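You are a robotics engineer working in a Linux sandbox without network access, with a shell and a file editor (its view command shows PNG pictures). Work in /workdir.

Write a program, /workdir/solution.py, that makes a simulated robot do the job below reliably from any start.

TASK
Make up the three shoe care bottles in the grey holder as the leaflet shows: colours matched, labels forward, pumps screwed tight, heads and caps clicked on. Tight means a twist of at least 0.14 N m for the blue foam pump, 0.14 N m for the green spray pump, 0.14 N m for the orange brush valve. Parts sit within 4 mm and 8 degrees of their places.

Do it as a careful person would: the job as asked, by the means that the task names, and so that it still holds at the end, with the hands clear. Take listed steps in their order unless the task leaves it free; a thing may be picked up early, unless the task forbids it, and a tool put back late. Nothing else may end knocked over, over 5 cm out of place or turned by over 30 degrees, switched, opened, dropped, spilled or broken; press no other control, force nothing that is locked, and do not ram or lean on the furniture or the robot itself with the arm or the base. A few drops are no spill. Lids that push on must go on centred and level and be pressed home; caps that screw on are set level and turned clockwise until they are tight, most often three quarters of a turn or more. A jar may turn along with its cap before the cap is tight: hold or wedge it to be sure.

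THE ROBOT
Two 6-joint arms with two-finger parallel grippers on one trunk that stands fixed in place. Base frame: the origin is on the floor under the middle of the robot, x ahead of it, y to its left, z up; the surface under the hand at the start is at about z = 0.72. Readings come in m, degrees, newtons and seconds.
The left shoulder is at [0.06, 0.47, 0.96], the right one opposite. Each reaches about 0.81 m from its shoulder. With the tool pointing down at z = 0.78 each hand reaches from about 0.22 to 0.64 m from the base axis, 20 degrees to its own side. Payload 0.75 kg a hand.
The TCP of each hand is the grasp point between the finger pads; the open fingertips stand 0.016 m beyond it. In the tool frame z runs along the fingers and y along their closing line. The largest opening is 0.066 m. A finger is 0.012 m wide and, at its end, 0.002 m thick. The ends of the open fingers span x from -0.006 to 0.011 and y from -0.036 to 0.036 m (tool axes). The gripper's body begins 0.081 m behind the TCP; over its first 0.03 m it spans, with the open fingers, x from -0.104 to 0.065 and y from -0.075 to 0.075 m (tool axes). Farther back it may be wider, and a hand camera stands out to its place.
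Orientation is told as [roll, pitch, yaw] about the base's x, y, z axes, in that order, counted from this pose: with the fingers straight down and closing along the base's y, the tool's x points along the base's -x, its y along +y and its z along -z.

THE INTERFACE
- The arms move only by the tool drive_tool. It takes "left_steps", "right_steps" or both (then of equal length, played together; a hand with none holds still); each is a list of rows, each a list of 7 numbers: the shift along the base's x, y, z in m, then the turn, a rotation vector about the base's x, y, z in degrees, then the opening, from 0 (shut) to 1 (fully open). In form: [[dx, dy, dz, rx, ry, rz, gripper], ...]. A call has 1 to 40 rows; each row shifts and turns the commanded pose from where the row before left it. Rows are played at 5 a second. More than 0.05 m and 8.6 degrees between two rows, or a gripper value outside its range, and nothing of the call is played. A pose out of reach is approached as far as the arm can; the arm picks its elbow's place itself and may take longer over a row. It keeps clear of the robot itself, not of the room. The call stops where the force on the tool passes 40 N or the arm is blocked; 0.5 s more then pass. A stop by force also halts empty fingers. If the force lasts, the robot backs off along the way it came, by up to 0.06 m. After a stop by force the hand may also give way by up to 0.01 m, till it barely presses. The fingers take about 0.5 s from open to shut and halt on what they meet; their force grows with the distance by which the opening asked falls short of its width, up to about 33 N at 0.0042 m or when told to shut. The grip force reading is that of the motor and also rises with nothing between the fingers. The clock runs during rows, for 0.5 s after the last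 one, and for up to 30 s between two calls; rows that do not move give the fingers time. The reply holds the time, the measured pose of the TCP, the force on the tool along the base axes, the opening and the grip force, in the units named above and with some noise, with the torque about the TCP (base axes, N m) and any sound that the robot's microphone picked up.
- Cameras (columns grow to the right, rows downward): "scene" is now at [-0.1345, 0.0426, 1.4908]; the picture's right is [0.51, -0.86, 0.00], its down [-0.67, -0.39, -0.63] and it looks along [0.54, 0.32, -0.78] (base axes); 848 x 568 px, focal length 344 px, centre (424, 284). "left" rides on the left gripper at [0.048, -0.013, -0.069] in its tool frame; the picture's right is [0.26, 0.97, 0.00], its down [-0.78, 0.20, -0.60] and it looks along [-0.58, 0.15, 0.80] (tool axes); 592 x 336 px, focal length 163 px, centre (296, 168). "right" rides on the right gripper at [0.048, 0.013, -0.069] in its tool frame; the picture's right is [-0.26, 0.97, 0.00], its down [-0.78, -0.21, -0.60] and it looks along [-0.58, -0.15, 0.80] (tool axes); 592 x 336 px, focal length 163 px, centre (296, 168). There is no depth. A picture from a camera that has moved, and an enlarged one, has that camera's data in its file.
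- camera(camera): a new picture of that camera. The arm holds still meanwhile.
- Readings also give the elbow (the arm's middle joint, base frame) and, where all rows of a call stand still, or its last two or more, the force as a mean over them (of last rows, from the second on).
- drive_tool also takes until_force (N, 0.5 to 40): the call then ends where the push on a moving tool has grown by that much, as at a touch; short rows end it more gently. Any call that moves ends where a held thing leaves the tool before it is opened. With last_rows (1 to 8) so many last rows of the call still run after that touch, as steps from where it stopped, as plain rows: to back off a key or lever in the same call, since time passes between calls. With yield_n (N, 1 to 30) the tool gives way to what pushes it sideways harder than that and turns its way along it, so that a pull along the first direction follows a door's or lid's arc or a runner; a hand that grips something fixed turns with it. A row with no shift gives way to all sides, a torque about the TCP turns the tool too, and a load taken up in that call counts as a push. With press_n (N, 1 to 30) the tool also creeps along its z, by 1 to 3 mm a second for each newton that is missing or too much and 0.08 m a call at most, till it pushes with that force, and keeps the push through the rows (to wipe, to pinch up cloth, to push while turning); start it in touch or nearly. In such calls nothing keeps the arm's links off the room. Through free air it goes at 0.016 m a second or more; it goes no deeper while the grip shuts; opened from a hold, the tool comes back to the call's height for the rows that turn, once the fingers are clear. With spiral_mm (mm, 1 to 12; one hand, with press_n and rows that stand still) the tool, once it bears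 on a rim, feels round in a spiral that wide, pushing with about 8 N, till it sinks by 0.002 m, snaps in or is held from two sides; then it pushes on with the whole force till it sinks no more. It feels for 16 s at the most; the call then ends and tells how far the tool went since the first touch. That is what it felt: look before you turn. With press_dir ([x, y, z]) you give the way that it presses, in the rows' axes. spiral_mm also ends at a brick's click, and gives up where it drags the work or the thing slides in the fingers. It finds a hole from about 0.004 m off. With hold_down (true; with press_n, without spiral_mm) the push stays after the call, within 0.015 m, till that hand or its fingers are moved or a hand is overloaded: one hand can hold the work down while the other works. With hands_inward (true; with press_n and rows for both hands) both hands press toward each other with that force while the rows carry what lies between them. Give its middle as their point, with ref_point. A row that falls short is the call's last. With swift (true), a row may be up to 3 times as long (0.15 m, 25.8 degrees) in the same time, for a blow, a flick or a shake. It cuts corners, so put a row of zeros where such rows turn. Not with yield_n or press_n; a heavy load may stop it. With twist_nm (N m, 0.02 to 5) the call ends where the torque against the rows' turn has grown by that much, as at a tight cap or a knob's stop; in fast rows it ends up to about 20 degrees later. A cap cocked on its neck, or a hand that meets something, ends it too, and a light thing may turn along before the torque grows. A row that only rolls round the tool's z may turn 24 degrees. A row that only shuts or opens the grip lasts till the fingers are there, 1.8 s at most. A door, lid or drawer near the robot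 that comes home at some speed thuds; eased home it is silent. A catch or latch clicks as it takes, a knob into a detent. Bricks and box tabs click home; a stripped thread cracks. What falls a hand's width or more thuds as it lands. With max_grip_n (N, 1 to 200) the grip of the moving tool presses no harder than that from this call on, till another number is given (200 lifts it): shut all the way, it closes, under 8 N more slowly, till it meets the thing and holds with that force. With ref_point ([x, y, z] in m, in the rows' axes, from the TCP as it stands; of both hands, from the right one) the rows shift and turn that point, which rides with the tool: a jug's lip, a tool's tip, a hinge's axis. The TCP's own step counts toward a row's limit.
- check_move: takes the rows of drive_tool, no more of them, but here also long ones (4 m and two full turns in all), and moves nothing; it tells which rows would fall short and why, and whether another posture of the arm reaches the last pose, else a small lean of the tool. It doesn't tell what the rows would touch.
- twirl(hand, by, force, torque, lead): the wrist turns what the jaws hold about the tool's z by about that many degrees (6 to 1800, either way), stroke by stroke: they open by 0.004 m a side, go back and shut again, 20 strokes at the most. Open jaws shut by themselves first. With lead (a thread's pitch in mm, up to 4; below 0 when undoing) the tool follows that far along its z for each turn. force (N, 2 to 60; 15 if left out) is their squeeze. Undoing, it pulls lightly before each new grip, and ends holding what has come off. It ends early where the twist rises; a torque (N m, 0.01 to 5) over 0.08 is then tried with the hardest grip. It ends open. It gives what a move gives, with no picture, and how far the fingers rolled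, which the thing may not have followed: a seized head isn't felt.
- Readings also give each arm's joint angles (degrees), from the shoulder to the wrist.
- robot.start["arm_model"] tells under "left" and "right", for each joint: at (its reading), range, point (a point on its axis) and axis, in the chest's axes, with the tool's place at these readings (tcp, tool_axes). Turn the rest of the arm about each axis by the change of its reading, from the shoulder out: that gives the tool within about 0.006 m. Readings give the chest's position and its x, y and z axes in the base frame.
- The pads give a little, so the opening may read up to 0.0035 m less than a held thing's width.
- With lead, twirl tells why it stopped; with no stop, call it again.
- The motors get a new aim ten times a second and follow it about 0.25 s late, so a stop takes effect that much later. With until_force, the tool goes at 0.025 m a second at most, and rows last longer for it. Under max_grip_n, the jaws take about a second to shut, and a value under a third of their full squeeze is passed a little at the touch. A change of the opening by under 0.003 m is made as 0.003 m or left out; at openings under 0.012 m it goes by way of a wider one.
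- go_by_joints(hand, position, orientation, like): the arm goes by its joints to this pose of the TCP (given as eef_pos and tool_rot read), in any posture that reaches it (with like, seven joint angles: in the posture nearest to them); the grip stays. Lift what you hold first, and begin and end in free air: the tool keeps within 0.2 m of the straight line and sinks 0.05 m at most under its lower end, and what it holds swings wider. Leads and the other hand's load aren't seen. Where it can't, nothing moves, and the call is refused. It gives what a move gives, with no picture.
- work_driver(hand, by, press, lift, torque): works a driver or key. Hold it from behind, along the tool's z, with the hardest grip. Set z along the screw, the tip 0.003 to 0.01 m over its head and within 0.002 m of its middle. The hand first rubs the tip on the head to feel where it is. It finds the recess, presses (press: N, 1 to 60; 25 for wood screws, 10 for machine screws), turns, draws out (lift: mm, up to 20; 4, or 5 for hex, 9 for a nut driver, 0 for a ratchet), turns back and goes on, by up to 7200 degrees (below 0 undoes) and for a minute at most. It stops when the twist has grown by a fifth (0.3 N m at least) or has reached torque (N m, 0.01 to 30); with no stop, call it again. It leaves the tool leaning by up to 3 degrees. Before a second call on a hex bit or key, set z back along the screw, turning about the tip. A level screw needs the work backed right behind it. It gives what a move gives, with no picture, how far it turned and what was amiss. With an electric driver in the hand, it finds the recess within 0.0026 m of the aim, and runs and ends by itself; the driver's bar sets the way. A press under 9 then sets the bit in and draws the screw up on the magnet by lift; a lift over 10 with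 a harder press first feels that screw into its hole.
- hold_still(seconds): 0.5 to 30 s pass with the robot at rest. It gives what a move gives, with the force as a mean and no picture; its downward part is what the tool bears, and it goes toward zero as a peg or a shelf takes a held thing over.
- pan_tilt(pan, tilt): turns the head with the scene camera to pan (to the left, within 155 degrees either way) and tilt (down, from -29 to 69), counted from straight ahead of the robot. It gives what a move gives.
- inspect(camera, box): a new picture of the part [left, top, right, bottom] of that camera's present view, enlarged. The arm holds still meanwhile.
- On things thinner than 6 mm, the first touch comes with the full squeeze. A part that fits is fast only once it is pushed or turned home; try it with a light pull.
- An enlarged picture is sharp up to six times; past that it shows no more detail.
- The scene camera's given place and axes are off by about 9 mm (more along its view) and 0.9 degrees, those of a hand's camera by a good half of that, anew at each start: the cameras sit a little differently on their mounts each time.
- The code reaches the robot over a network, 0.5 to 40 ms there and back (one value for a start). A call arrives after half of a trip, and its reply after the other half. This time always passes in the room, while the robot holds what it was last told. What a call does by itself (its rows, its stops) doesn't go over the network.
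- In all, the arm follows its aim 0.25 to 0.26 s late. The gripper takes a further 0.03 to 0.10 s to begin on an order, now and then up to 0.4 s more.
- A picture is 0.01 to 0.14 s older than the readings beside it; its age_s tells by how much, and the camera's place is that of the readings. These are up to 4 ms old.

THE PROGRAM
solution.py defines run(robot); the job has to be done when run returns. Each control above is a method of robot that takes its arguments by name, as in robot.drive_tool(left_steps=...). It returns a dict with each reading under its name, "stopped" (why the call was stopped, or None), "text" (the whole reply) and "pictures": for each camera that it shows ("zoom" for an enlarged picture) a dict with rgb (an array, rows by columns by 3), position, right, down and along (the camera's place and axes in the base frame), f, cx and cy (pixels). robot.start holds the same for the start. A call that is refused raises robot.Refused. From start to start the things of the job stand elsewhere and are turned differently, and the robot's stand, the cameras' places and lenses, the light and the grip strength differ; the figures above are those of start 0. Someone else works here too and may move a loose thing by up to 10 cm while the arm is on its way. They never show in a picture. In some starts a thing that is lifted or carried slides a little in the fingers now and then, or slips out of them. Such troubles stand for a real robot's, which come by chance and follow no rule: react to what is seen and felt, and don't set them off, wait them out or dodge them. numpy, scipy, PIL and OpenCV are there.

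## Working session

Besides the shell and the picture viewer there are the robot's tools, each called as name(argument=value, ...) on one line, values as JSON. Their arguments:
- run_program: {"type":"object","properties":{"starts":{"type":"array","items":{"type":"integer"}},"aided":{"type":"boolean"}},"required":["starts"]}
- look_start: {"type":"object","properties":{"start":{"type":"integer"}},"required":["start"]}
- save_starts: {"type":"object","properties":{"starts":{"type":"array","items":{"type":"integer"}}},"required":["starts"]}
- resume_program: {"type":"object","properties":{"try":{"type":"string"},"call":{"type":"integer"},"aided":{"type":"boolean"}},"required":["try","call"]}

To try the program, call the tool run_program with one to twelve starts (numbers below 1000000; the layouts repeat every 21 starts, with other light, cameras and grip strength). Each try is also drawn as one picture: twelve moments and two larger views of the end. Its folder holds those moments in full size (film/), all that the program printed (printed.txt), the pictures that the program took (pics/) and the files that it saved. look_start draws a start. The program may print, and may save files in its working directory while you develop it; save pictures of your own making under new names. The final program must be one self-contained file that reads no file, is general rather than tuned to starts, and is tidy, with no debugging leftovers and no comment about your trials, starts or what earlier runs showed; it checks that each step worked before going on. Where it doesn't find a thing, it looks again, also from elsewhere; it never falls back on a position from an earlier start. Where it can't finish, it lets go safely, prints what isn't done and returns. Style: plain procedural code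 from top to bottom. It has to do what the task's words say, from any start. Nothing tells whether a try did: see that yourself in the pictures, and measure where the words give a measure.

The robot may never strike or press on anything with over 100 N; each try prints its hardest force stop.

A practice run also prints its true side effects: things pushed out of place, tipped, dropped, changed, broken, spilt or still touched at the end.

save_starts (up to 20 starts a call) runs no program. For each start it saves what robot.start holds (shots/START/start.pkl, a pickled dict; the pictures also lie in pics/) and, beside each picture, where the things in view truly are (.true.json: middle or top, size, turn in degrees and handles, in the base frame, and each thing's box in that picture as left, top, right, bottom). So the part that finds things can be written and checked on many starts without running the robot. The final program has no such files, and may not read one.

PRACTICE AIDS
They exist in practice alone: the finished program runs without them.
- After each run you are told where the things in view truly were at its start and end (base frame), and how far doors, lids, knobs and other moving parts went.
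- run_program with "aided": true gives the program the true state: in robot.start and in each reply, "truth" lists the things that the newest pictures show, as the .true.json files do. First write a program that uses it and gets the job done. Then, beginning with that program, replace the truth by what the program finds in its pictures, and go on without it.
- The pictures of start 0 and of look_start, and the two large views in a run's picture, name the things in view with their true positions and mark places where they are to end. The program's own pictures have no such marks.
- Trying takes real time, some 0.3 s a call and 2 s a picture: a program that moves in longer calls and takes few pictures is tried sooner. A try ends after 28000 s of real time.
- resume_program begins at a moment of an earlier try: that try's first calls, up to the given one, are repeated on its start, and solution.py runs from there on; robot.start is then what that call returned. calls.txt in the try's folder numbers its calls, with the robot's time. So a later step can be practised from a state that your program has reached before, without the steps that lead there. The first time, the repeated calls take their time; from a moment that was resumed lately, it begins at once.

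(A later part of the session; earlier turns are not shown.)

```bash
cd /workdir; ls -R runs/003_start1; head -c 5000 runs/003_start1/printed.txt; cat runs/003_start1/calls.txt
```

```text
runs/003_start1:
calls.txt
film
film.png
pics
printed.txt
solution.py

runs/003_start1/film:
00_0s.png
01_0s.png
02_4s.png
03_4s.png
04_4s.png
05_4s.png
06_5s.png
07_5s.png
08_5s.png
09_5s.png
10_5s.png
11_5s.png

runs/003_start1/pics:
000_left.json
000_left.png
000_right.json
000_right.png
000_scene.json
000_scene.png
003_scene.json
003_scene.png
004_zoom.json
004_zoom.png
005_zoom.json
005_zoom.png
006_zoom.json
006_zoom.png
007_zoom.json
007_zoom.png
008_zoom.json
008_zoom.png
010_scene.json
010_scene.png
011_zoom.json
011_zoom.png
012_zoom.json
012_zoom.png
013_zoom.json
013_zoom.png
014_zoom.json
014_zoom.png
015_zoom.json
015_zoom.png
016_zoom.json
016_zoom.png
dict_keys(['stopped', 'text', 'time', 'left_eef_pos', 'left_tool_rot', 'left_ft_force', 'left_wrist_torque', 'left_width', 'left_grasp_force', 'left_joint angles', 'left_elbow', 'right_eef_pos', 'right_tool_rot', 'right_ft_force', 'right_wrist_torque', 'right_width', 'right_grasp_force', 'right_joint angles', 'right_elbow', 'chest position', 'chest axes', 'head pan, tilt', 'truth', 'pictures', 'arm_model'])
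[{"name": "blue bottle", "centre": [0.312, -0.006, 0.771], "size": [0.042, 0.042, 0.102], "yaw": 137.0, "tilt": 0, "foot_top_z": [0.72, 0.822]}, {"name": "green bottle", "centre": [0.328, 0.149, 0.771], "size": [0.042, 0.042, 0.102], "yaw": 166.0, "tilt": 0, "foot_top_z": [0.72, 0.822]}, {"name": "orange bottle", "centre": [0.421, 0.154, 0.771], "size": [0.042, 0.042, 0.102], "yaw": 18.0, "tilt": 0, "foot_top_z": [0.72, 0.822]}, {"name": "blue foam pump", "centre": [0.343, -0.189, 0.737], "size": [0.035, 0.035, 0.104], "yaw": 162.0, "tilt": 90, "foot_top_z": [0.72, 0.755]}, {"name": "blue foam head", "centre": [0.393, -0.103, 0.729], "size": [0.021, 0.021, 0.018], "yaw": 95.0, "tilt": 0, "foot_top_z": [0.72, 0.738]}, {"name": "pale blue cap", "centre": [0.315, -0.11, 0.74], "size": [0.035, 0.034, 0.04], "yaw": -72.0, "tilt": 0, "foot_top_z": [0.72, 0.76]}, {"name": "green spray pump", "centre": [0.526, 0.023, 0.737], "size": [0.035, 0.035, 0.104], "yaw": 167.0, "tilt": 88, "foot_top_z": [0.712, 0.761]}, {"name": "green spray button", "centre": [0.387, -0.047, 0.729], "size": [0.021, 0.021, 0.018], "yaw": 37.0, "tilt": 0, "foot_top_z": [0.72, 0.738]}, {"name": "pale green cap", "centre": [0.444, -0.17, 0.74], "size": [0.035, 0.034, 0.04], "yaw": 66.0, "tilt": 0, "foot_top_z": [0.72, 0.76]}, {"name": "orange brush valve", "centre": [0.558, -0.06, 0.74], "size": [0.035, 0.035, 0.104], "yaw": -24.0, "tilt": 89, "foot_top_z": [0.719, 0.761]}, {"name": "orange brush head", "centre": [0.447, -0.329, 0.731], "size": [0.021, 0.021, 0.022], "yaw": -60.0, "tilt": 0, "foot_top_z": [0.72, 0.742]}, {"name": "pale orange cap", "centre": [0.319, -0.369, 0.74], "size": [0.035, 0.034, 0.04], "yaw": 140.0, "tilt": 0, "foot_top_z": [0.72, 0.76]}, {"name": "neutral polish lid", "centre": [0.57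, -0.2, 0.74], "size": [0.074, 0.074, 0.01], "yaw": -80.0, "tilt": 0, "foot_top_z": [0.735, 0.745]}, {"name": "neutral polish tin", "centre": [0.57, -0.2, 0.731], "size": [0.066, 0.066, 0.021], "yaw": -80.0, "tilt": 0, "foot_top_z": [0.72, 0.741]}, {"name": "yellow tray", "centre": [0.405, 0.355, 0.731], "size": [0.19, 0.195, 0.022], "yaw": -90.0, "tilt": 0, "foot_top_z": [0.72, 0.742]}, {"name": "dryer door", "centre": [0.53, -0.517, 0.844], "handles": [[0.49, -0.347, 0.848]], "moves": "turns", "axis": [0.0, 0.0, 1.0], "pivot": [0.524, -0.738, 0.732], "now": 0.0, "shut_open": [0.0, 110.0]}]
time: 2.1
left_eef_pos: [0.2588, 0.4286, 1.0744]
left_tool_rot: [0.0, 0.6, -0.1]
left_ft_force: [1.6, -0.3, 0.5]
left_wrist_torque: [-0.05, -0.03, 0.04]
left_width: 0.066
left_grasp_force: 0.0
left_joint angles: [11.6, -29.1, 0.0, 114.7, 0.2, 95.0, 11.4]
left_elbow: [-0.0319, 0.489, 1.2509]
right_eef_pos: [0.2388, -0.4517, 1.0944]
right_tool_rot: [-0.2, 0.2, 0.0]
right_ft_force: [0.4, 0.0, 0.0]
right_wrist_torque: [-0.02, -0.01, -0.02]
right_width: 0.066
right_grasp_force: 0.0
right_joint angles: [6.0, -33.3, 0.0, 113.6, -0.1, 100.0, 6.0]
right_elbow: [-0.054, -0.4819, 1.2429]
left joints allow a turn about the tool's z of: [180.0, -160.0]
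right joints allow a turn about the tool's z of: [170.0, -180.0]
chest position: [0.0001, -0.0001, 0.9599]
chest axes: [[1.0, 0.0, 0.0], [0.0, 1.0, 0.0], [0.0, 0.0, 1.0]]
head pan, tilt: [-10.4, 51.1]
dict_keys(['stopped', 'text', 'time', 'left_eef_pos', 'left_tool_rot', 'left_ft_force', 'left_wrist_torque', 'left_width', 'left_grasp_force', 'left_joint angles', 'left_elbow', 'right_eef_pos', 'right_tool_rot', 'right_ft_force', 'right_wrist_torque', 'right_width', 'right_grasp_force', 'right_joint angles', 'right_elbow', "left joints allow a turn about the tool's z of", "right joints allow a turn about the tool's z of", 'chest position', 'chest axes', 'head pan, tilt', 'truth', 'pictures']) dict_keys([])
time: 3.5
left_eef_pos: [0.2579, 0.4291, 1.0743]
left_tool_rot: [0.0, 0.7, -0.2]
left_ft_force: [1.3, -1.2, 0.5]
left_wrist_torque: [-0.04, -0.05, 0.05]
left_width: 0.066
left_grasp_force: 0.2
left_joint angles: [11.5, -29.2, 0.0, 114.8, 0.2, 95.1, 11.2]
left_elbow: [-0.0319, 0.489, 1.2509]
right_eef_pos: [0.2383, -0.4517, 1.0941]
right_tool_rot: [-0.1, 0.3, 0.1]
right_ft_force: [0.7, 0.8, 0.8]
right_wrist_torque: [0.01, -0.03, -0.04]
right_width: 0.066
right_grasp_force: 0.1
right_joint angles: [6.0, -33.3, 0.0, 113.7, -0.1, 100.0, 5.9]
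right_elbow: [-0.055, -0.4821, 1.2428]
chest position: [0.0001, -0.0001, 0.9599]
chest axes: [[1.0, 0.0, 0.0], [0.0, 1.0, 0.0], [0.0, 0.0, 1.0]]
head pan, tilt: [-30.0, 20.0] dict_keys([])
{'position': array([-0.116 , -0.0526,  1.5433]), 'right': array([-0.4997, -0.8662,  0.    ])1 2.1 s drive_tool
2 3.5 s pan_tilt
3 3.5 s camera
4 3.5 s inspect
5 3.5 s inspect
6 3.6 s inspect
7 3.6 s inspect
8 3.6 s inspect
9 5.0 s pan_tilt
10 5.0 s camera
11 5.0 s inspect
12 5.0 s inspect
13 5.1 s inspect
14 5.1 s inspect
15 5.1 s inspect
16 5.1 s inspect
```

View /workdir/runs/003_start1/pics/004_zoom.png

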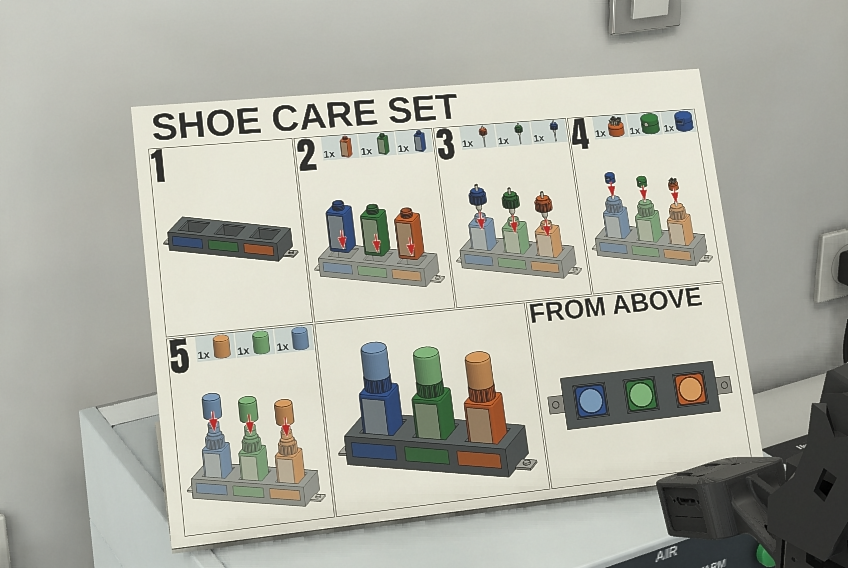

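View /workdir/runs/003_start1/pics/011_zoom.png

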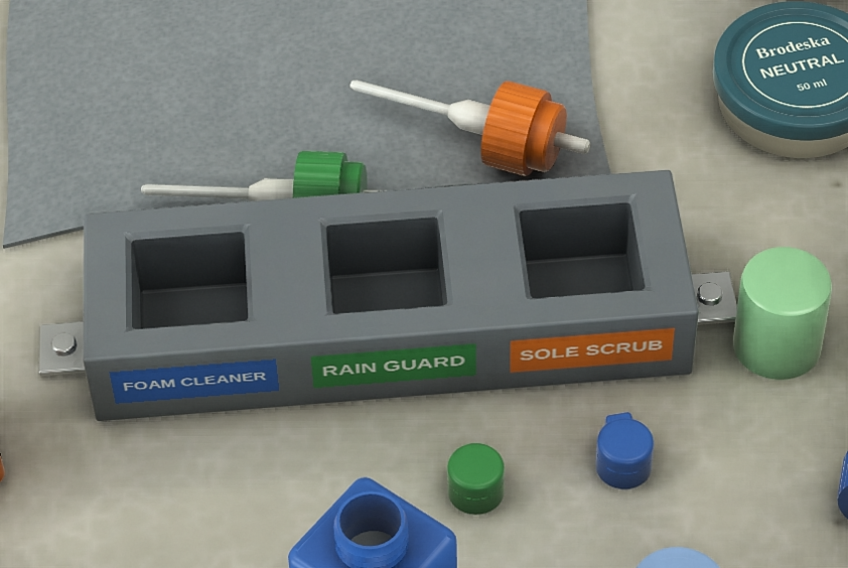

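View /workdir/runs/003_start1/pics/013_zoom.png

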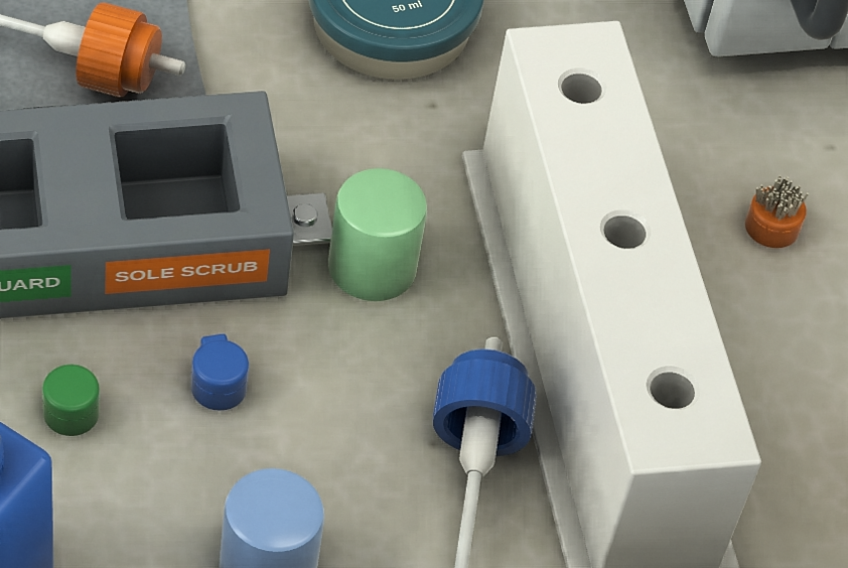

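View /workdir/runs/003_start1/pics/012_zoom.png

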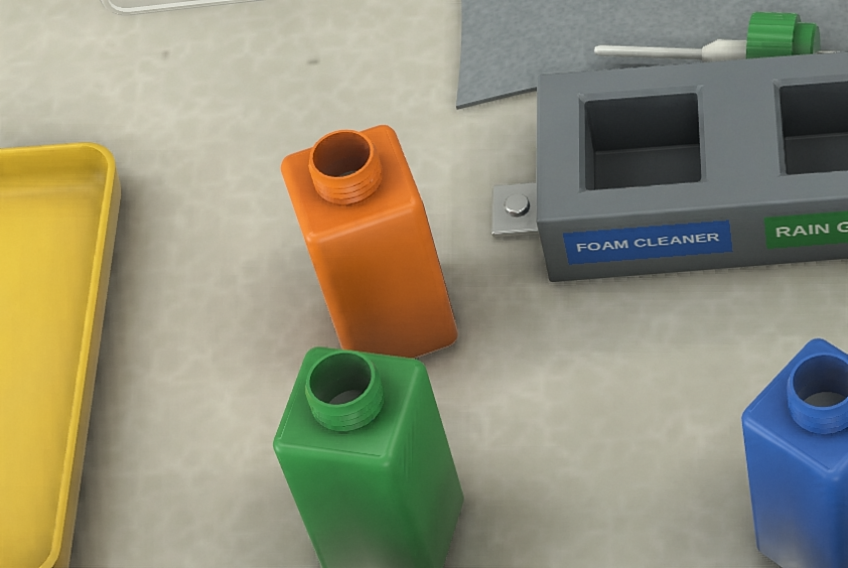

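View /workdir/runs/003_start1/film.png

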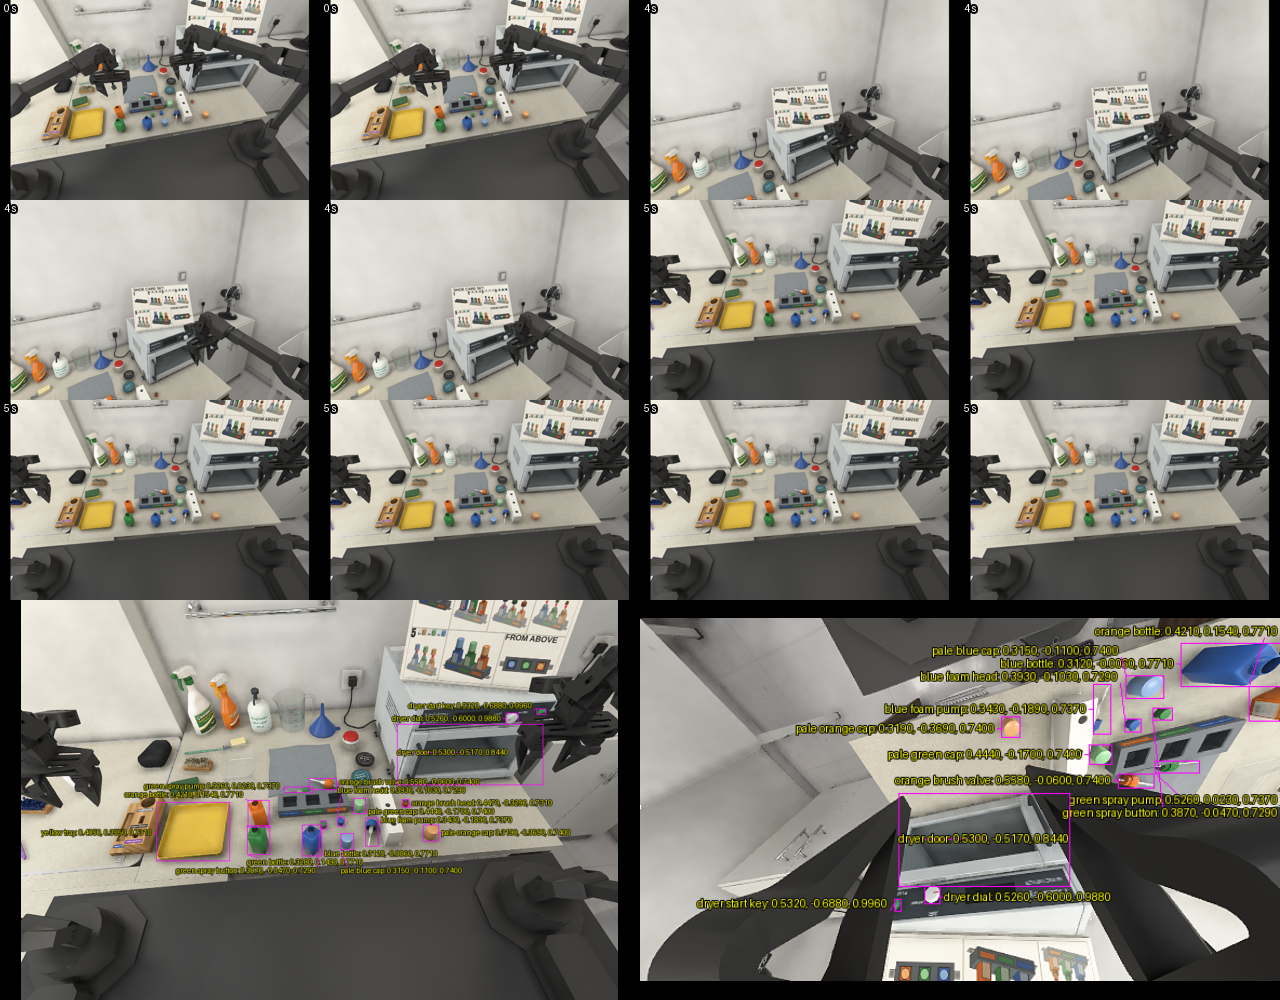

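```bash
cd /workdir; cat > ortho.py <<'E'
import pickle,numpy as np,cv2
def ortho(p,z,x0=0.22,x1=0.68,y0=-0.4,y1=0.56,res=0.0015):
    xs=np.arange(x1,x0,-res); ys=np.arange(y1,y0,-res)
    X,Y=np.meshgrid(xs,ys,indexing='ij')
    d=np.stack([X,Y,np.full_like(X,z)],-1)-p['position']
    Z=d@p['along']
    u=p['cx']+p['f']*(d@p['right'])/Z-0.5; v=p['cy']+p['f']*(d@p['down'])/Z-.5
    im=cv2.remap(p['rgb'],u.astype('f'),v.astype('f'),cv2.INTER_CUBIC)
    for sy in (0.47,-0.47):
        cv2.circle(im,(int((y1-sy)/res),int((x1-0.06)/res)),int(0.595/res),(255,0,0),1)
    return im
ims=[]
for s in range(20):
    d=pickle.load(open(f'shots/{s}/start.pkl','rb'))
    im=ortho(d['pictures']['scene'],0.755)
    cv2.putText(im,str(s),(5,25),0,1,(255,0,255),2)
    ims.append(im)
for k in range(2):
    a=ims[k*10:k*10+10]
    cv2.imwrite(f'v/o{k}.png',np.vstack([np.hstack(a[i:i+2]) for i in range(0,10,2)])[...,::-1])
E
python3 ortho.py
```

```text
(no output)
```

View /workdir/v/o0.png

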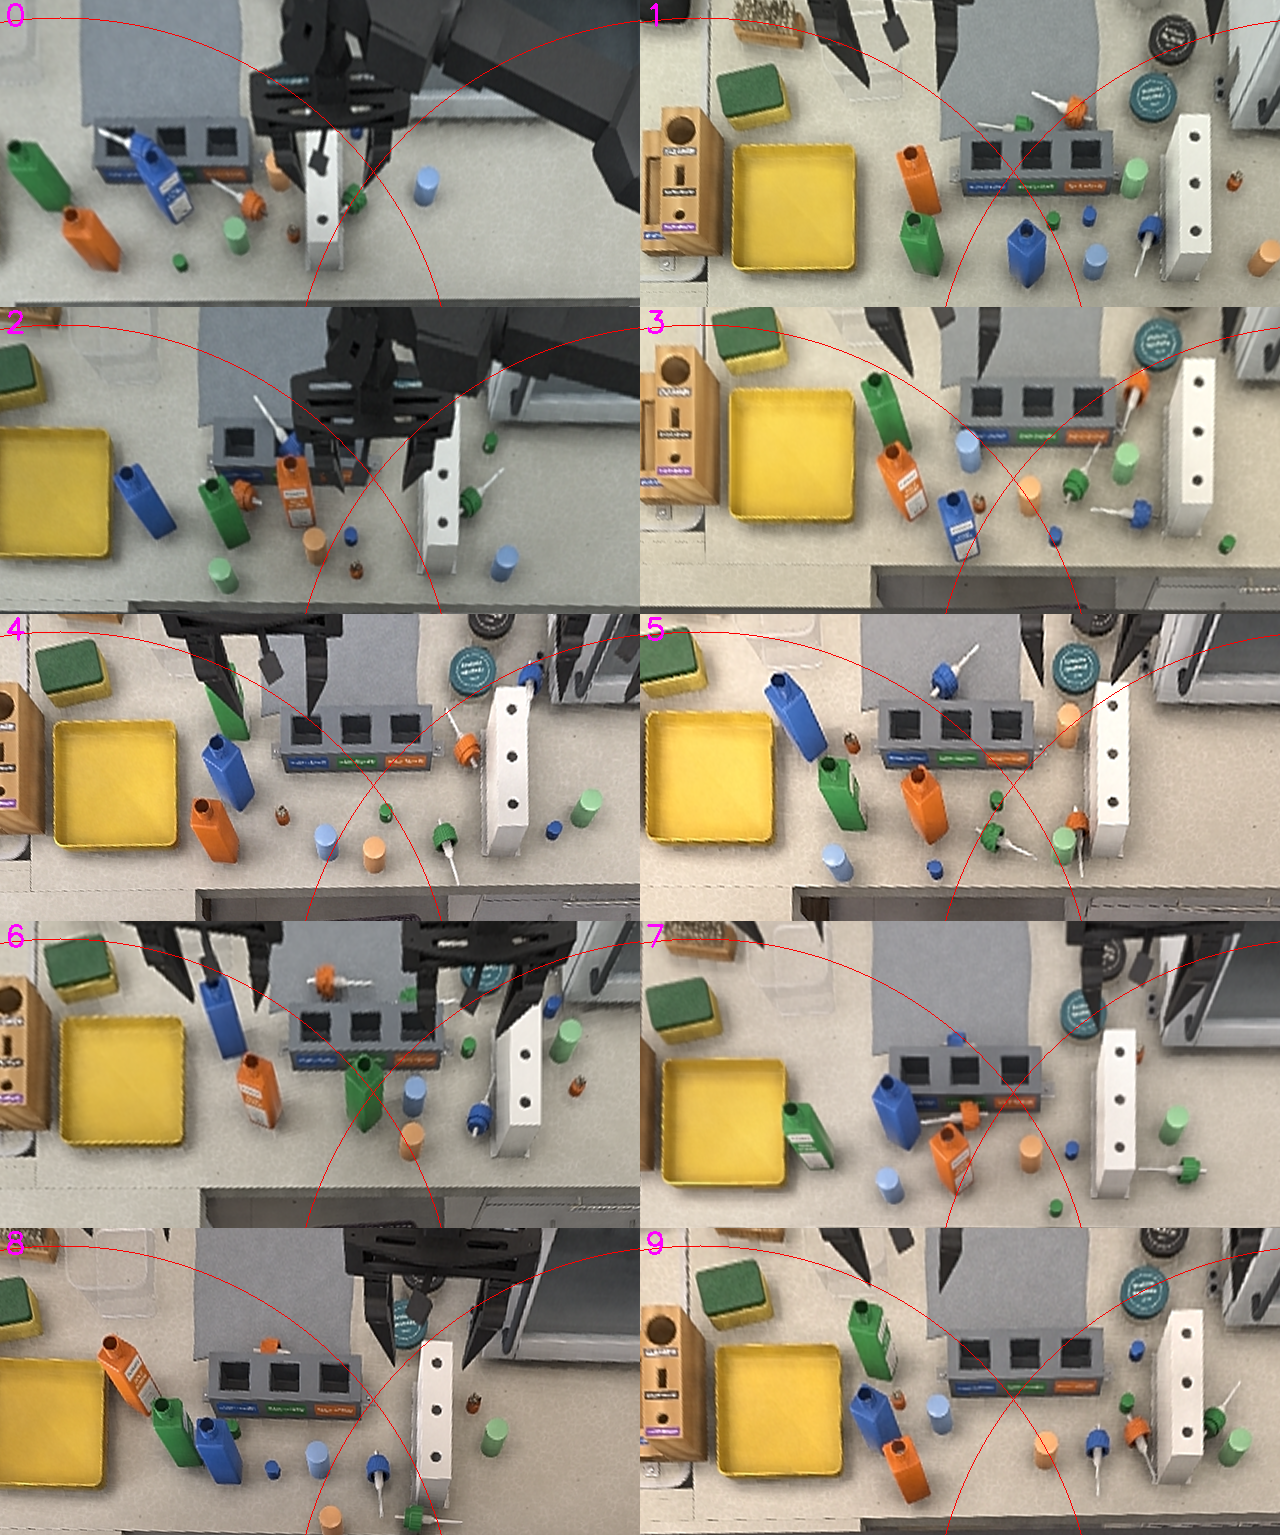

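View /workdir/v/o1.png

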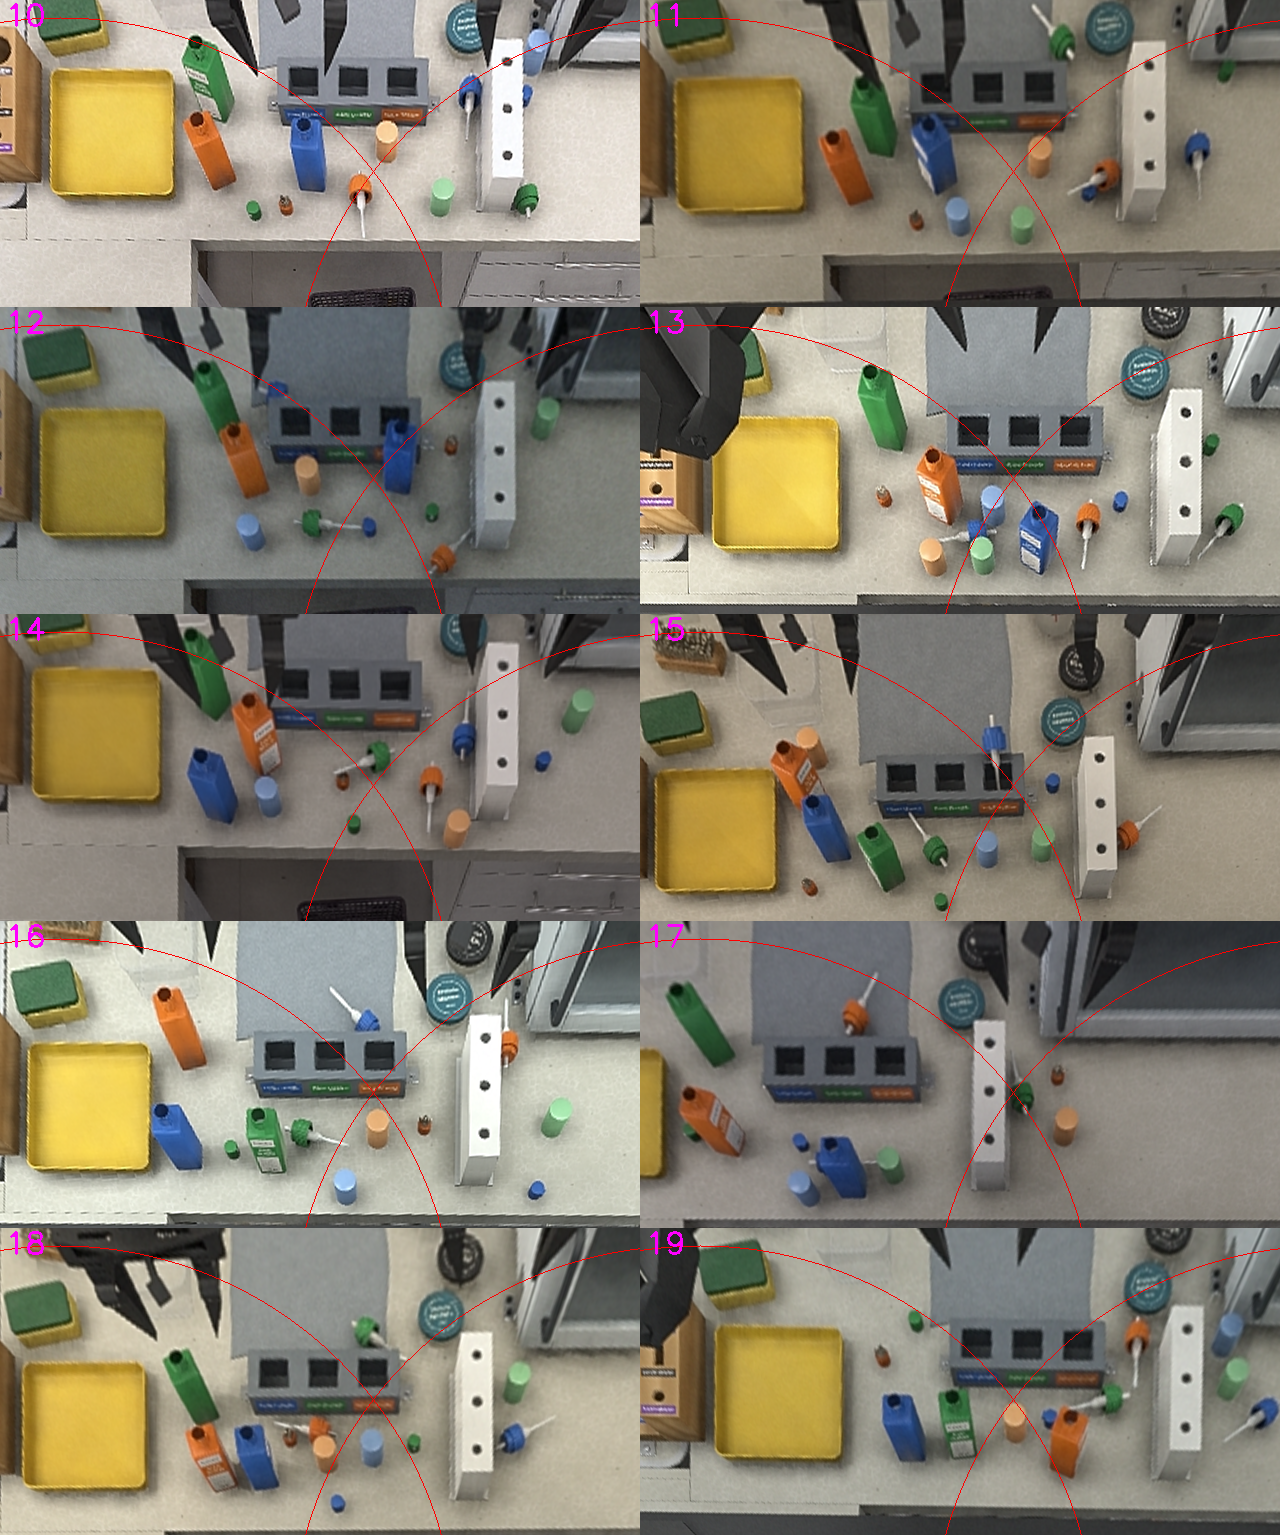

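```bash
cd /workdir
cat > xlib.py <<'E'
import numpy as np, pickle, time
from scipy.spatial.transform import Rotation as Rot
R0=np.diag([-1.,1,-1])
def proj(p,P):
    d=np.array(P)-p['position']; z=d@p['along']
    return p['cx']+p['f']*(d@p['right'])/z, p['cy']+p['f']*(d@p['down'])/z
def pose(r,h):
    return np.array(r[h+'_eef_pos']), Rot.from_euler('xyz',r[h+'_tool_rot'],degrees=True).as_matrix()@R0
def tool(az,tilt,roll=0):
    return Rot.from_euler('z',az,degrees=True).as_matrix()@Rot.from_euler('y',-tilt,degrees=True).as_matrix()@R0@Rot.from_euler('z',roll,degrees=True).as_matrix()
class X:
    def __init__(s,robot):
        s.robot=robot; s.r=robot.start; s.cmd={h:pose(s.r,h) for h in ('left','right')}; s.g={h:min(1,s.r[h+'_width']/0.066) for h in s.cmd}; s.log=[]
    def go(s,h,p=None,R=None,g=None,step=0.03,ang=7,wait=0,**kw):
        p0,Rc=s.cmd[h]
        p=p0 if p is None else np.array(p,float); R=Rc if R is None else R
        if g is not None: s.g[h]=g
        w=np.degrees(Rot.from_matrix(R@Rc.T).as_rotvec())
        n=int(max(1,np.ceil(np.linalg.norm(p-p0)/step),np.ceil(np.linalg.norm(w)/ang)))
        rows=[[*map(float,(p-p0)/n),*map(float,w/n),float(s.g[h])]]*n+[[0]*6+[float(s.g[h])]]*wait
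        for i in range(0,len(rows),40):
            s.r=s.robot.drive_tool(**{h+'_steps':rows[i:i+40]},**kw)
        s.cmd[h]=(p,R)
        return s.r
    def err(s,h):
        p,R=pose(s.r,h); pc,Rc=s.cmd[h]
        return 'dp %s dr %s F %s T %s q %s st %s'%(np.round((p-pc)*1000,1),np.round(np.degrees(Rot.from_matrix(R@Rc.T).as_rotvec()),1),s.r[h+'_ft_force'],s.r[h+'_wrist_torque'],s.r[h+'_joint angles'],s.r['stopped'])
    def zoom(s,cam,P,size,pic):
        u,v=proj(pic,P); z=(np.array(P)-pic['position'])@pic['along']; H,W=pic['rgb'].shape[:2]
        w=size*pic['f']/z/2; hh=w*H/W
        u=min(max(u,w),W-w); v=min(max(v,hh),H-hh)
        return s.robot.inspect(camera=cam,box=[int(u-w),int(v-hh),int(u+w),int(v+hh)])['pictures']['zoom']
E
cat > solution.py <<'E'
import os,sys,time
print(os.getcwd(), os.listdir('.'))
sys.path.insert(0,'/workdir')
from xlib import *
def run(robot):
    x=X(robot); t=time.time()
    x.go('right',[0.25,-0.4,1.08],tool(0,0)); print(x.err('right'))
    robot.pan_tilt(pan=10,tilt=45)
    pic=robot.camera(camera='scene')['pictures']['scene']
    P=np.array([0.30,0.08,1.0]); c=P+[0,0,0.06]
    v=c-pic['position']; v/=np.linalg.norm(v)
    el=np.degrees(np.arcsin(-v[2])); az=np.degrees(np.arctan2(v[1],v[0]))
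    for roll,g in ((0,1),(0,0.3),(-90,1),(90,1),(150,1)):
        R=tool(az,-el,roll)
        x.go('left',c+R[:,2]*0.08,R,g,wait=3); print(x.err('left'), x.r['left_width'])
        t0=time.time()
        x.zoom('scene',c,0.42,pic); print('pic',time.time()-t0)
    x.go('left',[0.3,0.2,1.0],tool(0,0,90),1)
    x.go('left',[0.3,0.2,1.0],tool(-30,30),1,wait=2); print(x.err('left'))
    for g in (1,0.6,0.3,0):
        x.go('left',g=g,wait=4); print(x.err('left'), x.r['left_width'])
        robot.camera(camera='left')
    for d in ([0.002,0,0],)*4+([-0.002,0,0],)*4+([0,0,0.002],)*4+([0,0,-0.002],)*4+([0,0.002,0],)*4+([0,-0.002,0],)*4:
        t0=time.time()
        x.go('left',x.cmd['left'][0]+d); print(d,x.r['left_eef_pos'],x.err('left'),round(time.time()-t0,2))
    print(time.time()-t)
E
```

```text
(no output)
```

run_program(starts=[1], aided=true)

```text
start 1: the program ran to its end; ended at 50 s after 47 calls; force stops 0; side effects: none; picture: runs/004_start1/film.png
truly, at the start (base frame, m): blue bottle middle [0.312, -0.006, 0.771], turned 137.0 degrees; green bottle middle [0.328, 0.149, 0.771], turned 166.0 degrees; orange bottle middle [0.421, 0.154, 0.771], turned 18.0 degrees; blue foam pump middle [0.343, -0.189, 0.737], turned 162.0 degrees; blue foam head middle [0.393, -0.103, 0.729], turned 95.0 degrees; pale blue cap middle [0.315, -0.11, 0.74], turned -72.0 degrees; green spray pump middle [0.526, 0.023, 0.737], turned 167.0 degrees; green spray button middle [0.387, -0.047, 0.729], turned 37.0 degrees; pale green cap middle [0.444, -0.17, 0.74], turned 66.0 degrees; orange brush valve middle [0.558, -0.06, 0.74], turned -24.0 degrees; orange brush head middle [0.447, -0.329, 0.731], turned -60.0 degrees; pale orange cap middle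 [0.319, -0.369, 0.74], turned 140.0 degrees; neutral polish lid middle [0.57, -0.2, 0.74], turned -80.0 degrees; neutral polish tin middle [0.57, -0.2, 0.731], turned -80.0 degrees; yellow tray middle [0.405, 0.355, 0.731], turned -90.0 degrees; dryer door middle [0.53, -0.517, 0.844], turned to 0.0 degrees (shut 0.0, open 110.0)
truly, at the end (base frame, m): blue bottle middle [0.312, -0.006, 0.771], turned 137.0 degrees; green bottle middle [0.328, 0.149, 0.771], turned 166.0 degrees; orange bottle middle [0.421, 0.154, 0.771], turned 18.0 degrees; blue foam pump middle [0.343, -0.189, 0.737], turned 162.0 degrees; blue foam head middle [0.393, -0.103, 0.729], turned 95.0 degrees; pale blue cap middle [0.315, -0.11, 0.74], turned -72.0 degrees; green spray pump middle [0.526, 0.023, 0.737], turned 167.0 degrees; green spray button middle [0.387, -0.047, 0.729], turned 37.0 degrees; pale green cap middle [0.444, -0.17, 0.74], turned 66.0 degrees; orange brush valve middle [0.558, -0.06, 0.74], turned -24.0 degrees; orange brush head middle [0.447, -0.329, 0.731], turned -60.0 degrees; pale orange cap middle [0.319, -0.369, 0.74], turned 140.0 degrees; yellow tray middle [0.405, 0.355, 0.731], turned -90.0 degrees; dryer dial middle [0.526, -0.6, 0.988], turned to 0.0 degrees (shut 0.0, open 180.0); dryer door middle [0.53, -0.517, 0.844], turned to 0.0 degrees (shut 0.0, open 110.0); dryer start key middle [0.532, -0.688, 0.996], slid to -0.0 (shut 0.0, open 0.004)
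truly, parts that move: dryer door turns from 0 (shut) to 110 (open) degrees: 0 at the start, 0 to 0 on the way, 0 at the end; dryer dial turns from 0 (shut) to 180 (open) degrees: 0 at the start, 0 to 0 on the way, 0 at the end; dryer start key slides from 0 (shut) to 4 (open) mm: -0 at the start, -0 to -0 on the way, -0 at the end
 3.7 -5.4] dr [ 0.6  0.9 -0.5] F [-0.3, 0.0, -1.4] T [-0.02, -0.02, -0.03] q [54.6, -14.8, 0.0, 122.2, -15.7, 47.0, 32.2] st None 0.92
[0, 0, 0.002] [0.2983, 0.2036, 1.0027] dp [-1.7  3.6 -5.3] dr [ 0.7  1.  -0.4] F [0.7, 0.1, -2.2] T [0.0, -0.02, 0.01] q [54.6, -14.9, 0.0, 121.8, -15.6, 47.5, 32.2] st None 1.79
[0, 0, -0.002] [0.2983, 0.2035, 1.0037] dp [-1.7  3.5 -2.3] dr [ 0.4  0.9 -0.3] F [0.9, -0.5, -0.7] T [0.03, 0.02, 0.04] q [54.6, -15.0, 0.0, 121.8, -15.6, 47.5, 32.2] st None 1.03
[0, 0, -0.002] [0.2986, 0.2024, 1.0041] dp [-1.4  2.4  0.1] dr [ 0.1  0.7 -0.4] F [0.0, -0.5, -0.5] T [-0.02, 0.02, 0.01] q [54.6, -15.0, 0.0, 121.8, -15.6, 47.2, 32.2] st None 1.06
[0, 0, -0.002] [0.2994, 0.201, 1.0052] dp [-0.6  1.   3.2] dr [-0.2  0.5 -0.5] F [0.2, -0.4, 1.1] T [-0.01, 0.03, 0.03] q [54.6, -15.0, 0.0, 121.8, -15.6, 46.6, 32.2] st None 1.09
[0, 0, -0.002] [0.2996, 0.2007, 1.005] dp [-0.4  0.7  5. ] dr [-0.4  0.3 -0.6] F [1.6, -1.6, 0.6] T [0.03, 0.06, 0.01] q [54.6, -15.0, 0.0, 121.9, -15.6, 46.4, 32.2] st None 1.05
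[0, 0.002, 0] [0.2987, 0.2016, 1.0022] dp [-1.3 -0.4  2.2] dr [-0.2  0.5 -0.6] F [1.1, -2.1, 0.6] T [0.03, 0.01, -0.02] q [54.6, -15.0, 0.0, 122.3, -15.6, 46.1, 32.2] st None 1.06
[0, 0.002, 0] [0.2975, 0.203, 1.0014] dp [-2.5 -1.   1.4] dr [-0.1  0.5 -0.6] F [0.6, -1.6, -1.0] T [0.04, 0.01, 0.0] q [54.5, -15.2, 0.0, 122.7, -15.6, 46.1, 32.2] st None 1.1
[0, 0.002, 0] [0.2985, 0.2053, 1.0018] dp [-1.5 -0.7  1.8] dr [-0.1  0.5 -0.5] F [0.6, -1.5, -0.3] T [0.01, 0.01, 0.04] q [54.2, -15.6, 0.0, 122.9, -15.5, 46.1, 31.9] st None 0.92
[0, 0.002, 0] [0.2986, 0.2061, 1.0005] dp [-1.4 -1.9  0.5] dr [-0.1  0.5 -0.5] F [1.7, -2.0, 0.9] T [0.03, 0.04, 0.02] q [54.1, -15.6, 0.0, 123.2, -15.5, 45.8, 31.8] st None 1.68
[0, -0.002, 0] [0.2986, 0.2062, 1.0004] dp [-1.4  0.2  0.4] dr [-0.1  0.5 -0.5] F [0.2, -0.4, -0.7] T [-0.03, 0.02, -0.03] q [54.1, -15.6, 0.0, 123.2, -15.5, 45.8, 31.8] st None 0.89
[0, -0.002, 0] [0.2986, 0.2062, 1.0004] dp [-1.4  2.2  0.4] dr [-0.1  0.5 -0.5] F [0.8, 0.5, 0.6] T [-0.01, -0.01, -0.03] q [54.1, -15.6, 0.0, 123.2, -15.5, 45.8, 31.8] st None 0.87
[0, -0.002, 0] [0.2982, 0.2062, 1.0004] dp [-1.8  4.2  0.4] dr [ 0.   0.6 -0.5] F [-1.0, 1.4, -1.9] T [-0.01, -0.05, -0.02] q [54.1, -15.6, 0.0, 123.2, -15.6, 46.0, 31.8] st None 0.9
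[0, -0.002, 0] [0.2982, 0.2051, 1.0001] dp [-1.8  5.1  0.1] dr [ 0.   0.6 -0.5] F [-1.5, 1.9, -0.8] T [0.04, 0.02, -0.03] q [54.4, -15.3, 0.0, 123.0, -15.7, 46.0, 32.2] st None 0.92
71.73984146118164
```

```bash
cd /workdir; cut -c1-190 runs/004_start1/printed.txt | head -32; ls runs/004_start1/pics | tr '\n' ' '; cat > mont.py <<'E'
import sys,cv2,numpy as np
out,cols,scale=sys.argv[1],int(sys.argv[2]),float(sys.argv[3])
ims=[cv2.imread(f) for f in sys.argv[4:]]
h,w=[int(round(v*scale)) for v in ims[0].shape[:2]]
o=[]
for f,i in zip(sys.argv[4:],ims):
    k=min(w/i.shape[1],h/i.shape[0]); i=cv2.resize(i,None,fx=k,fy=k,interpolation=cv2.INTER_AREA)[:h,:w]
    c=np.zeros((h,w,3),'uint8'); c[:i.shape[0],:i.shape[1]]=i
    cv2.putText(c,f.split('/')[-1][:-4],(3,14),0,0.5,(255,0,255),1); o.append(c)
while len(o)%cols: o.append(np.zeros_like(o[0]))
cv2.imwrite(out,np.vstack([np.hstack(o[i:i+cols]) for i in range(0,len(o),cols)]))
E
python3 mont.py v/a.png 2 1 $(ls runs/004_start1/pics/*zoom.png | head -5);  python3 mont.py v/b.png 2 1 $(ls runs/004_start1/pics/*left.png | tail -4)
```

```text
/workdir/runs/004_start1 ['.link', 'solution.py', 'printed.txt', 'pics']
dp [2.2 1.1 6.1] dr [0.5 0.  0.2] F [1.4, 1.0, 0.6] T [-0.04, -0.04, -0.01] q [19.9, -29.0, 0.0, 112.4, 0.5, 96.5, 19.7] st None
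dp [-0.6 -0.9  4.4] dr [-0.1 -1.1  0.2] F [0.2, 0.5, 0.2] T [-0.02, -0.1, -0.01] q [49.5, 29.3, 0.0, 68.8, 39.0, 105.3, 60.9] st None 0.066
pic 1.6729869842529297
dp [-0.6 -0.8  3.3] dr [ 0.  -0.9  0.4] F [0.7, -1.5, 0.3] T [0.02, 0.0, -0.07] q [49.5, 29.3, 0.0, 69.1, 39.0, 105.2, 60.9] st None 0.0197
pic 1.719076156616211
dp [1.1 1.5 1. ] dr [ 1.4 -0.5 -0.8] F [0.3, 0.7, -0.1] T [-0.01, 0.0, -0.05] q [49.5, 30.5, 0.0, 67.6, 38.3, 107.0, 151.2] st None 0.066
pic 1.7788279056549072
dp [-0.1  0.1  0.6] dr [0.7 1.5 0.7] F [-1.2, 2.6, -1.2] T [-0.01, -0.04, 0.03] q [48.9, 30.5, 0.0, 68.7, 40.4, 106.5, -28.6] st None 0.066
pic 1.6582186222076416
dp [0.6 1.7 2.3] dr [1.7 1.9 0. ] F [-2.3, 1.9, -0.4] T [0.0, -0.03, 0.03] q [48.9, 31.1, 0.0, 67.5, 40.2, 108.0, -88.0] st None 0.066
pic 1.3489773273468018
dp [-0.4  0.7  0.5] dr [-0.2  0.6 -0.6] F [1.1, -1.1, 0.9] T [0.04, 0.04, -0.03] q [54.5, -14.6, 0.0, 122.3, -15.6, 45.9, 32.1] st None
dp [-0.5  0.8  0.3] dr [-0.1  0.7 -0.6] F [1.6, -1.8, 1.6] T [0.04, 0.02, 0.01] q [54.5, -14.6, 0.0, 122.3, -15.6, 45.9, 32.2] st None 0.066
dp [-1.1  0.6  0.9] dr [-0.4  0.7 -0.6] F [1.4, -1.2, -0.6] T [0.02, -0.02, -0.01] q [54.5, -14.8, 0.0, 122.4, -15.4, 45.8, 32.1] st None 0.0399
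dp [0.  1.3 1.1] dr [-0.2  0.3 -0.6] F [1.1, -1.4, 0.1] T [-0.01, 0.0, 0.01] q [54.5, -14.8, 0.0, 122.4, -15.9, 45.8, 32.4] st None 0.0201
dp [-0.3  1.8  0.8] dr [-0.   0.5 -0.5] F [1.0, -0.7, -0.4] T [0.02, -0.03, -0.04] q [54.5, -14.8, 0.0, 122.4, -15.9, 46.0, 32.4] st None 0.0
[0.002, 0, 0] [0.2998, 0.2016, 1.0008] dp [-2.2  1.6  0.8] dr [-0.1  0.4 -0.5] F [0.6, 0.1, 0.9] T [0.0, -0.02, -0.02] q [54.5, -14.8, 0.0, 122.4, -15.9, 45.9, 32.4] st None 0.78
[0.002, 0, 0] [0.3003, 0.2023, 1.0007] dp [-3.7  2.3  0.7] dr [-0.1  0.5 -0.5] F [-1.5, 1.5, -1.0] T [-0.02, 0.01, 0.03] q [54.3, -14.8, 0.0, 122.4, -15.6, 45.9, 32.1] st None 0.78
[0.002, 0, 0] [0.3012, 0.2029, 0.9994] dp [-4.8  2.9 -0.6] dr [ 0.   0.6 -0.5] F [-1.7, 0.4, -1.0] T [0.03, 0.0, 0.02] q [54.0, -14.6, 0.0, 122.4, -15.5, 45.9, 31.7] st None 0.79
[0.002, 0, 0] [0.3035, 0.2029, 0.9991] dp [-4.5  2.9 -0.9] dr [ 0.1  0.6 -0.5] F [-0.7, 1.7, -0.7] T [0.03, 0.04, 0.06] q [53.7, -14.3, 0.0, 122.3, -15.3, 45.6, 31.3] st None 1.62
[-0.002, 0, 0] [0.3036, 0.2028, 0.9992] dp [-2.4  2.8 -0.8] dr [ 0.   0.6 -0.4] F [-1.1, 0.5, -0.7] T [0.03, 0.03, 0.02] q [53.7, -14.3, 0.0, 122.2, -15.3, 45.6, 31.3] st None 0.87
[-0.002, 0, 0] [0.3037, 0.2028, 0.9993] dp [-0.3  2.8 -0.7] dr [ 0.   0.6 -0.5] F [0.5, 0.6, -1.6] T [-0.03, 0.0, -0.03] q [53.7, -14.3, 0.0, 122.2, -15.3, 45.6, 31.4] st None 0.82
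[-0.002, 0, 0] [0.3024, 0.2018, 0.9993] dp [ 0.4  1.8 -0.7] dr [ 0.   0.6 -0.6] F [0.6, 0.0, -0.3] T [0.0, 0.01, 0.0] q [53.9, -14.3, 0.0, 122.2, -15.5, 45.7, 31.6] st None 0.94
[-0.002, 0, 0] [0.3006, 0.2012, 1.0003] dp [0.6 1.2 0.3] dr [ 0.   0.6 -0.5] F [1.9, -1.1, -0.5] T [-0.01, 0.0, -0.06] q [54.4, -14.5, 0.0, 122.2, -15.7, 46.0, 32.1] st None 0.89
[0, 0, 0.002] [0.2995, 0.202, 1.0001] dp [-0.5  2.  -1.9] dr [ 0.3  0.7 -0.5] F [1.2, -2.0, -0.4] T [-0.03, -0.01, -0.04] q [54.5, -14.6, 0.0, 122.2, -15.7, 46.4, 32.2] st None 0.99
[0, 0, 0.002] [0.2993, 0.2025, 1.0] dp [-0.7  2.5 -4. ] dr [ 0.4  0.8 -0.5] F [0.6, 0.0, -0.8] T [-0.01, -0.02, 0.02] q [54.5, -14.6, 0.0, 122.2, -15.7, 46.6, 32.2] st None 1.0
[0, 0, 0.002] [0.2982, 0.2037, 1.0006] dp [-1.8  3.7 -5.4] dr [ 0.6  0.9 -0.5] F [-0.3, 0.0, -1.4] T [-0.02, -0.02, -0.03] q [54.6, -14.8, 0.0, 122.2, -15.7, 47.0, 32.2] st None 0.92
[0, 0, 0.002] [0.2983, 0.2036, 1.0027] dp [-1.7  3.6 -5.3] dr [ 0.7  1.  -0.4] F [0.7, 0.1, -2.2] T [0.0, -0.02, 0.01] q [54.6, -14.9, 0.0, 121.8, -15.6, 47.5, 32.2] st None 1.79
[0, 0, -0.002] [0.2983, 0.2035, 1.0037] dp [-1.7  3.5 -2.3] dr [ 0.4  0.9 -0.3] F [0.9, -0.5, -0.7] T [0.03, 0.02, 0.04] q [54.6, -15.0, 0.0, 121.8, -15.6, 47.5, 32.2] st None 1.03
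[0, 0, -0.002] [0.2986, 0.2024, 1.0041] dp [-1.4  2.4  0.1] dr [ 0.1  0.7 -0.4] F [0.0, -0.5, -0.5] T [-0.02, 0.02, 0.01] q [54.6, -15.0, 0.0, 121.8, -15.6, 47.2, 32.2] st None 1.06
[0, 0, -0.002] [0.2994, 0.201, 1.0052] dp [-0.6  1.   3.2] dr [-0.2  0.5 -0.5] F [0.2, -0.4, 1.1] T [-0.01, 0.03, 0.03] q [54.6, -15.0, 0.0, 121.8, -15.6, 46.6, 32.2] st None 1.09
000_left.json 000_left.png 000_right.json 000_right.png 000_scene.json 000_scene.png 003_scene.json 003_scene.png 005_zoom.json 005_zoom.png 007_zoom.json 007_zoom.png 010_zoom.json 010_zoom.png 013_zoom.json 013_zoom.png 015_zoom.json 015_zoom.png 020_left.json 020_left.png 023_left.json 023_left.png 025_left.json 025_left.png 027_left.json 027_left.png 
```

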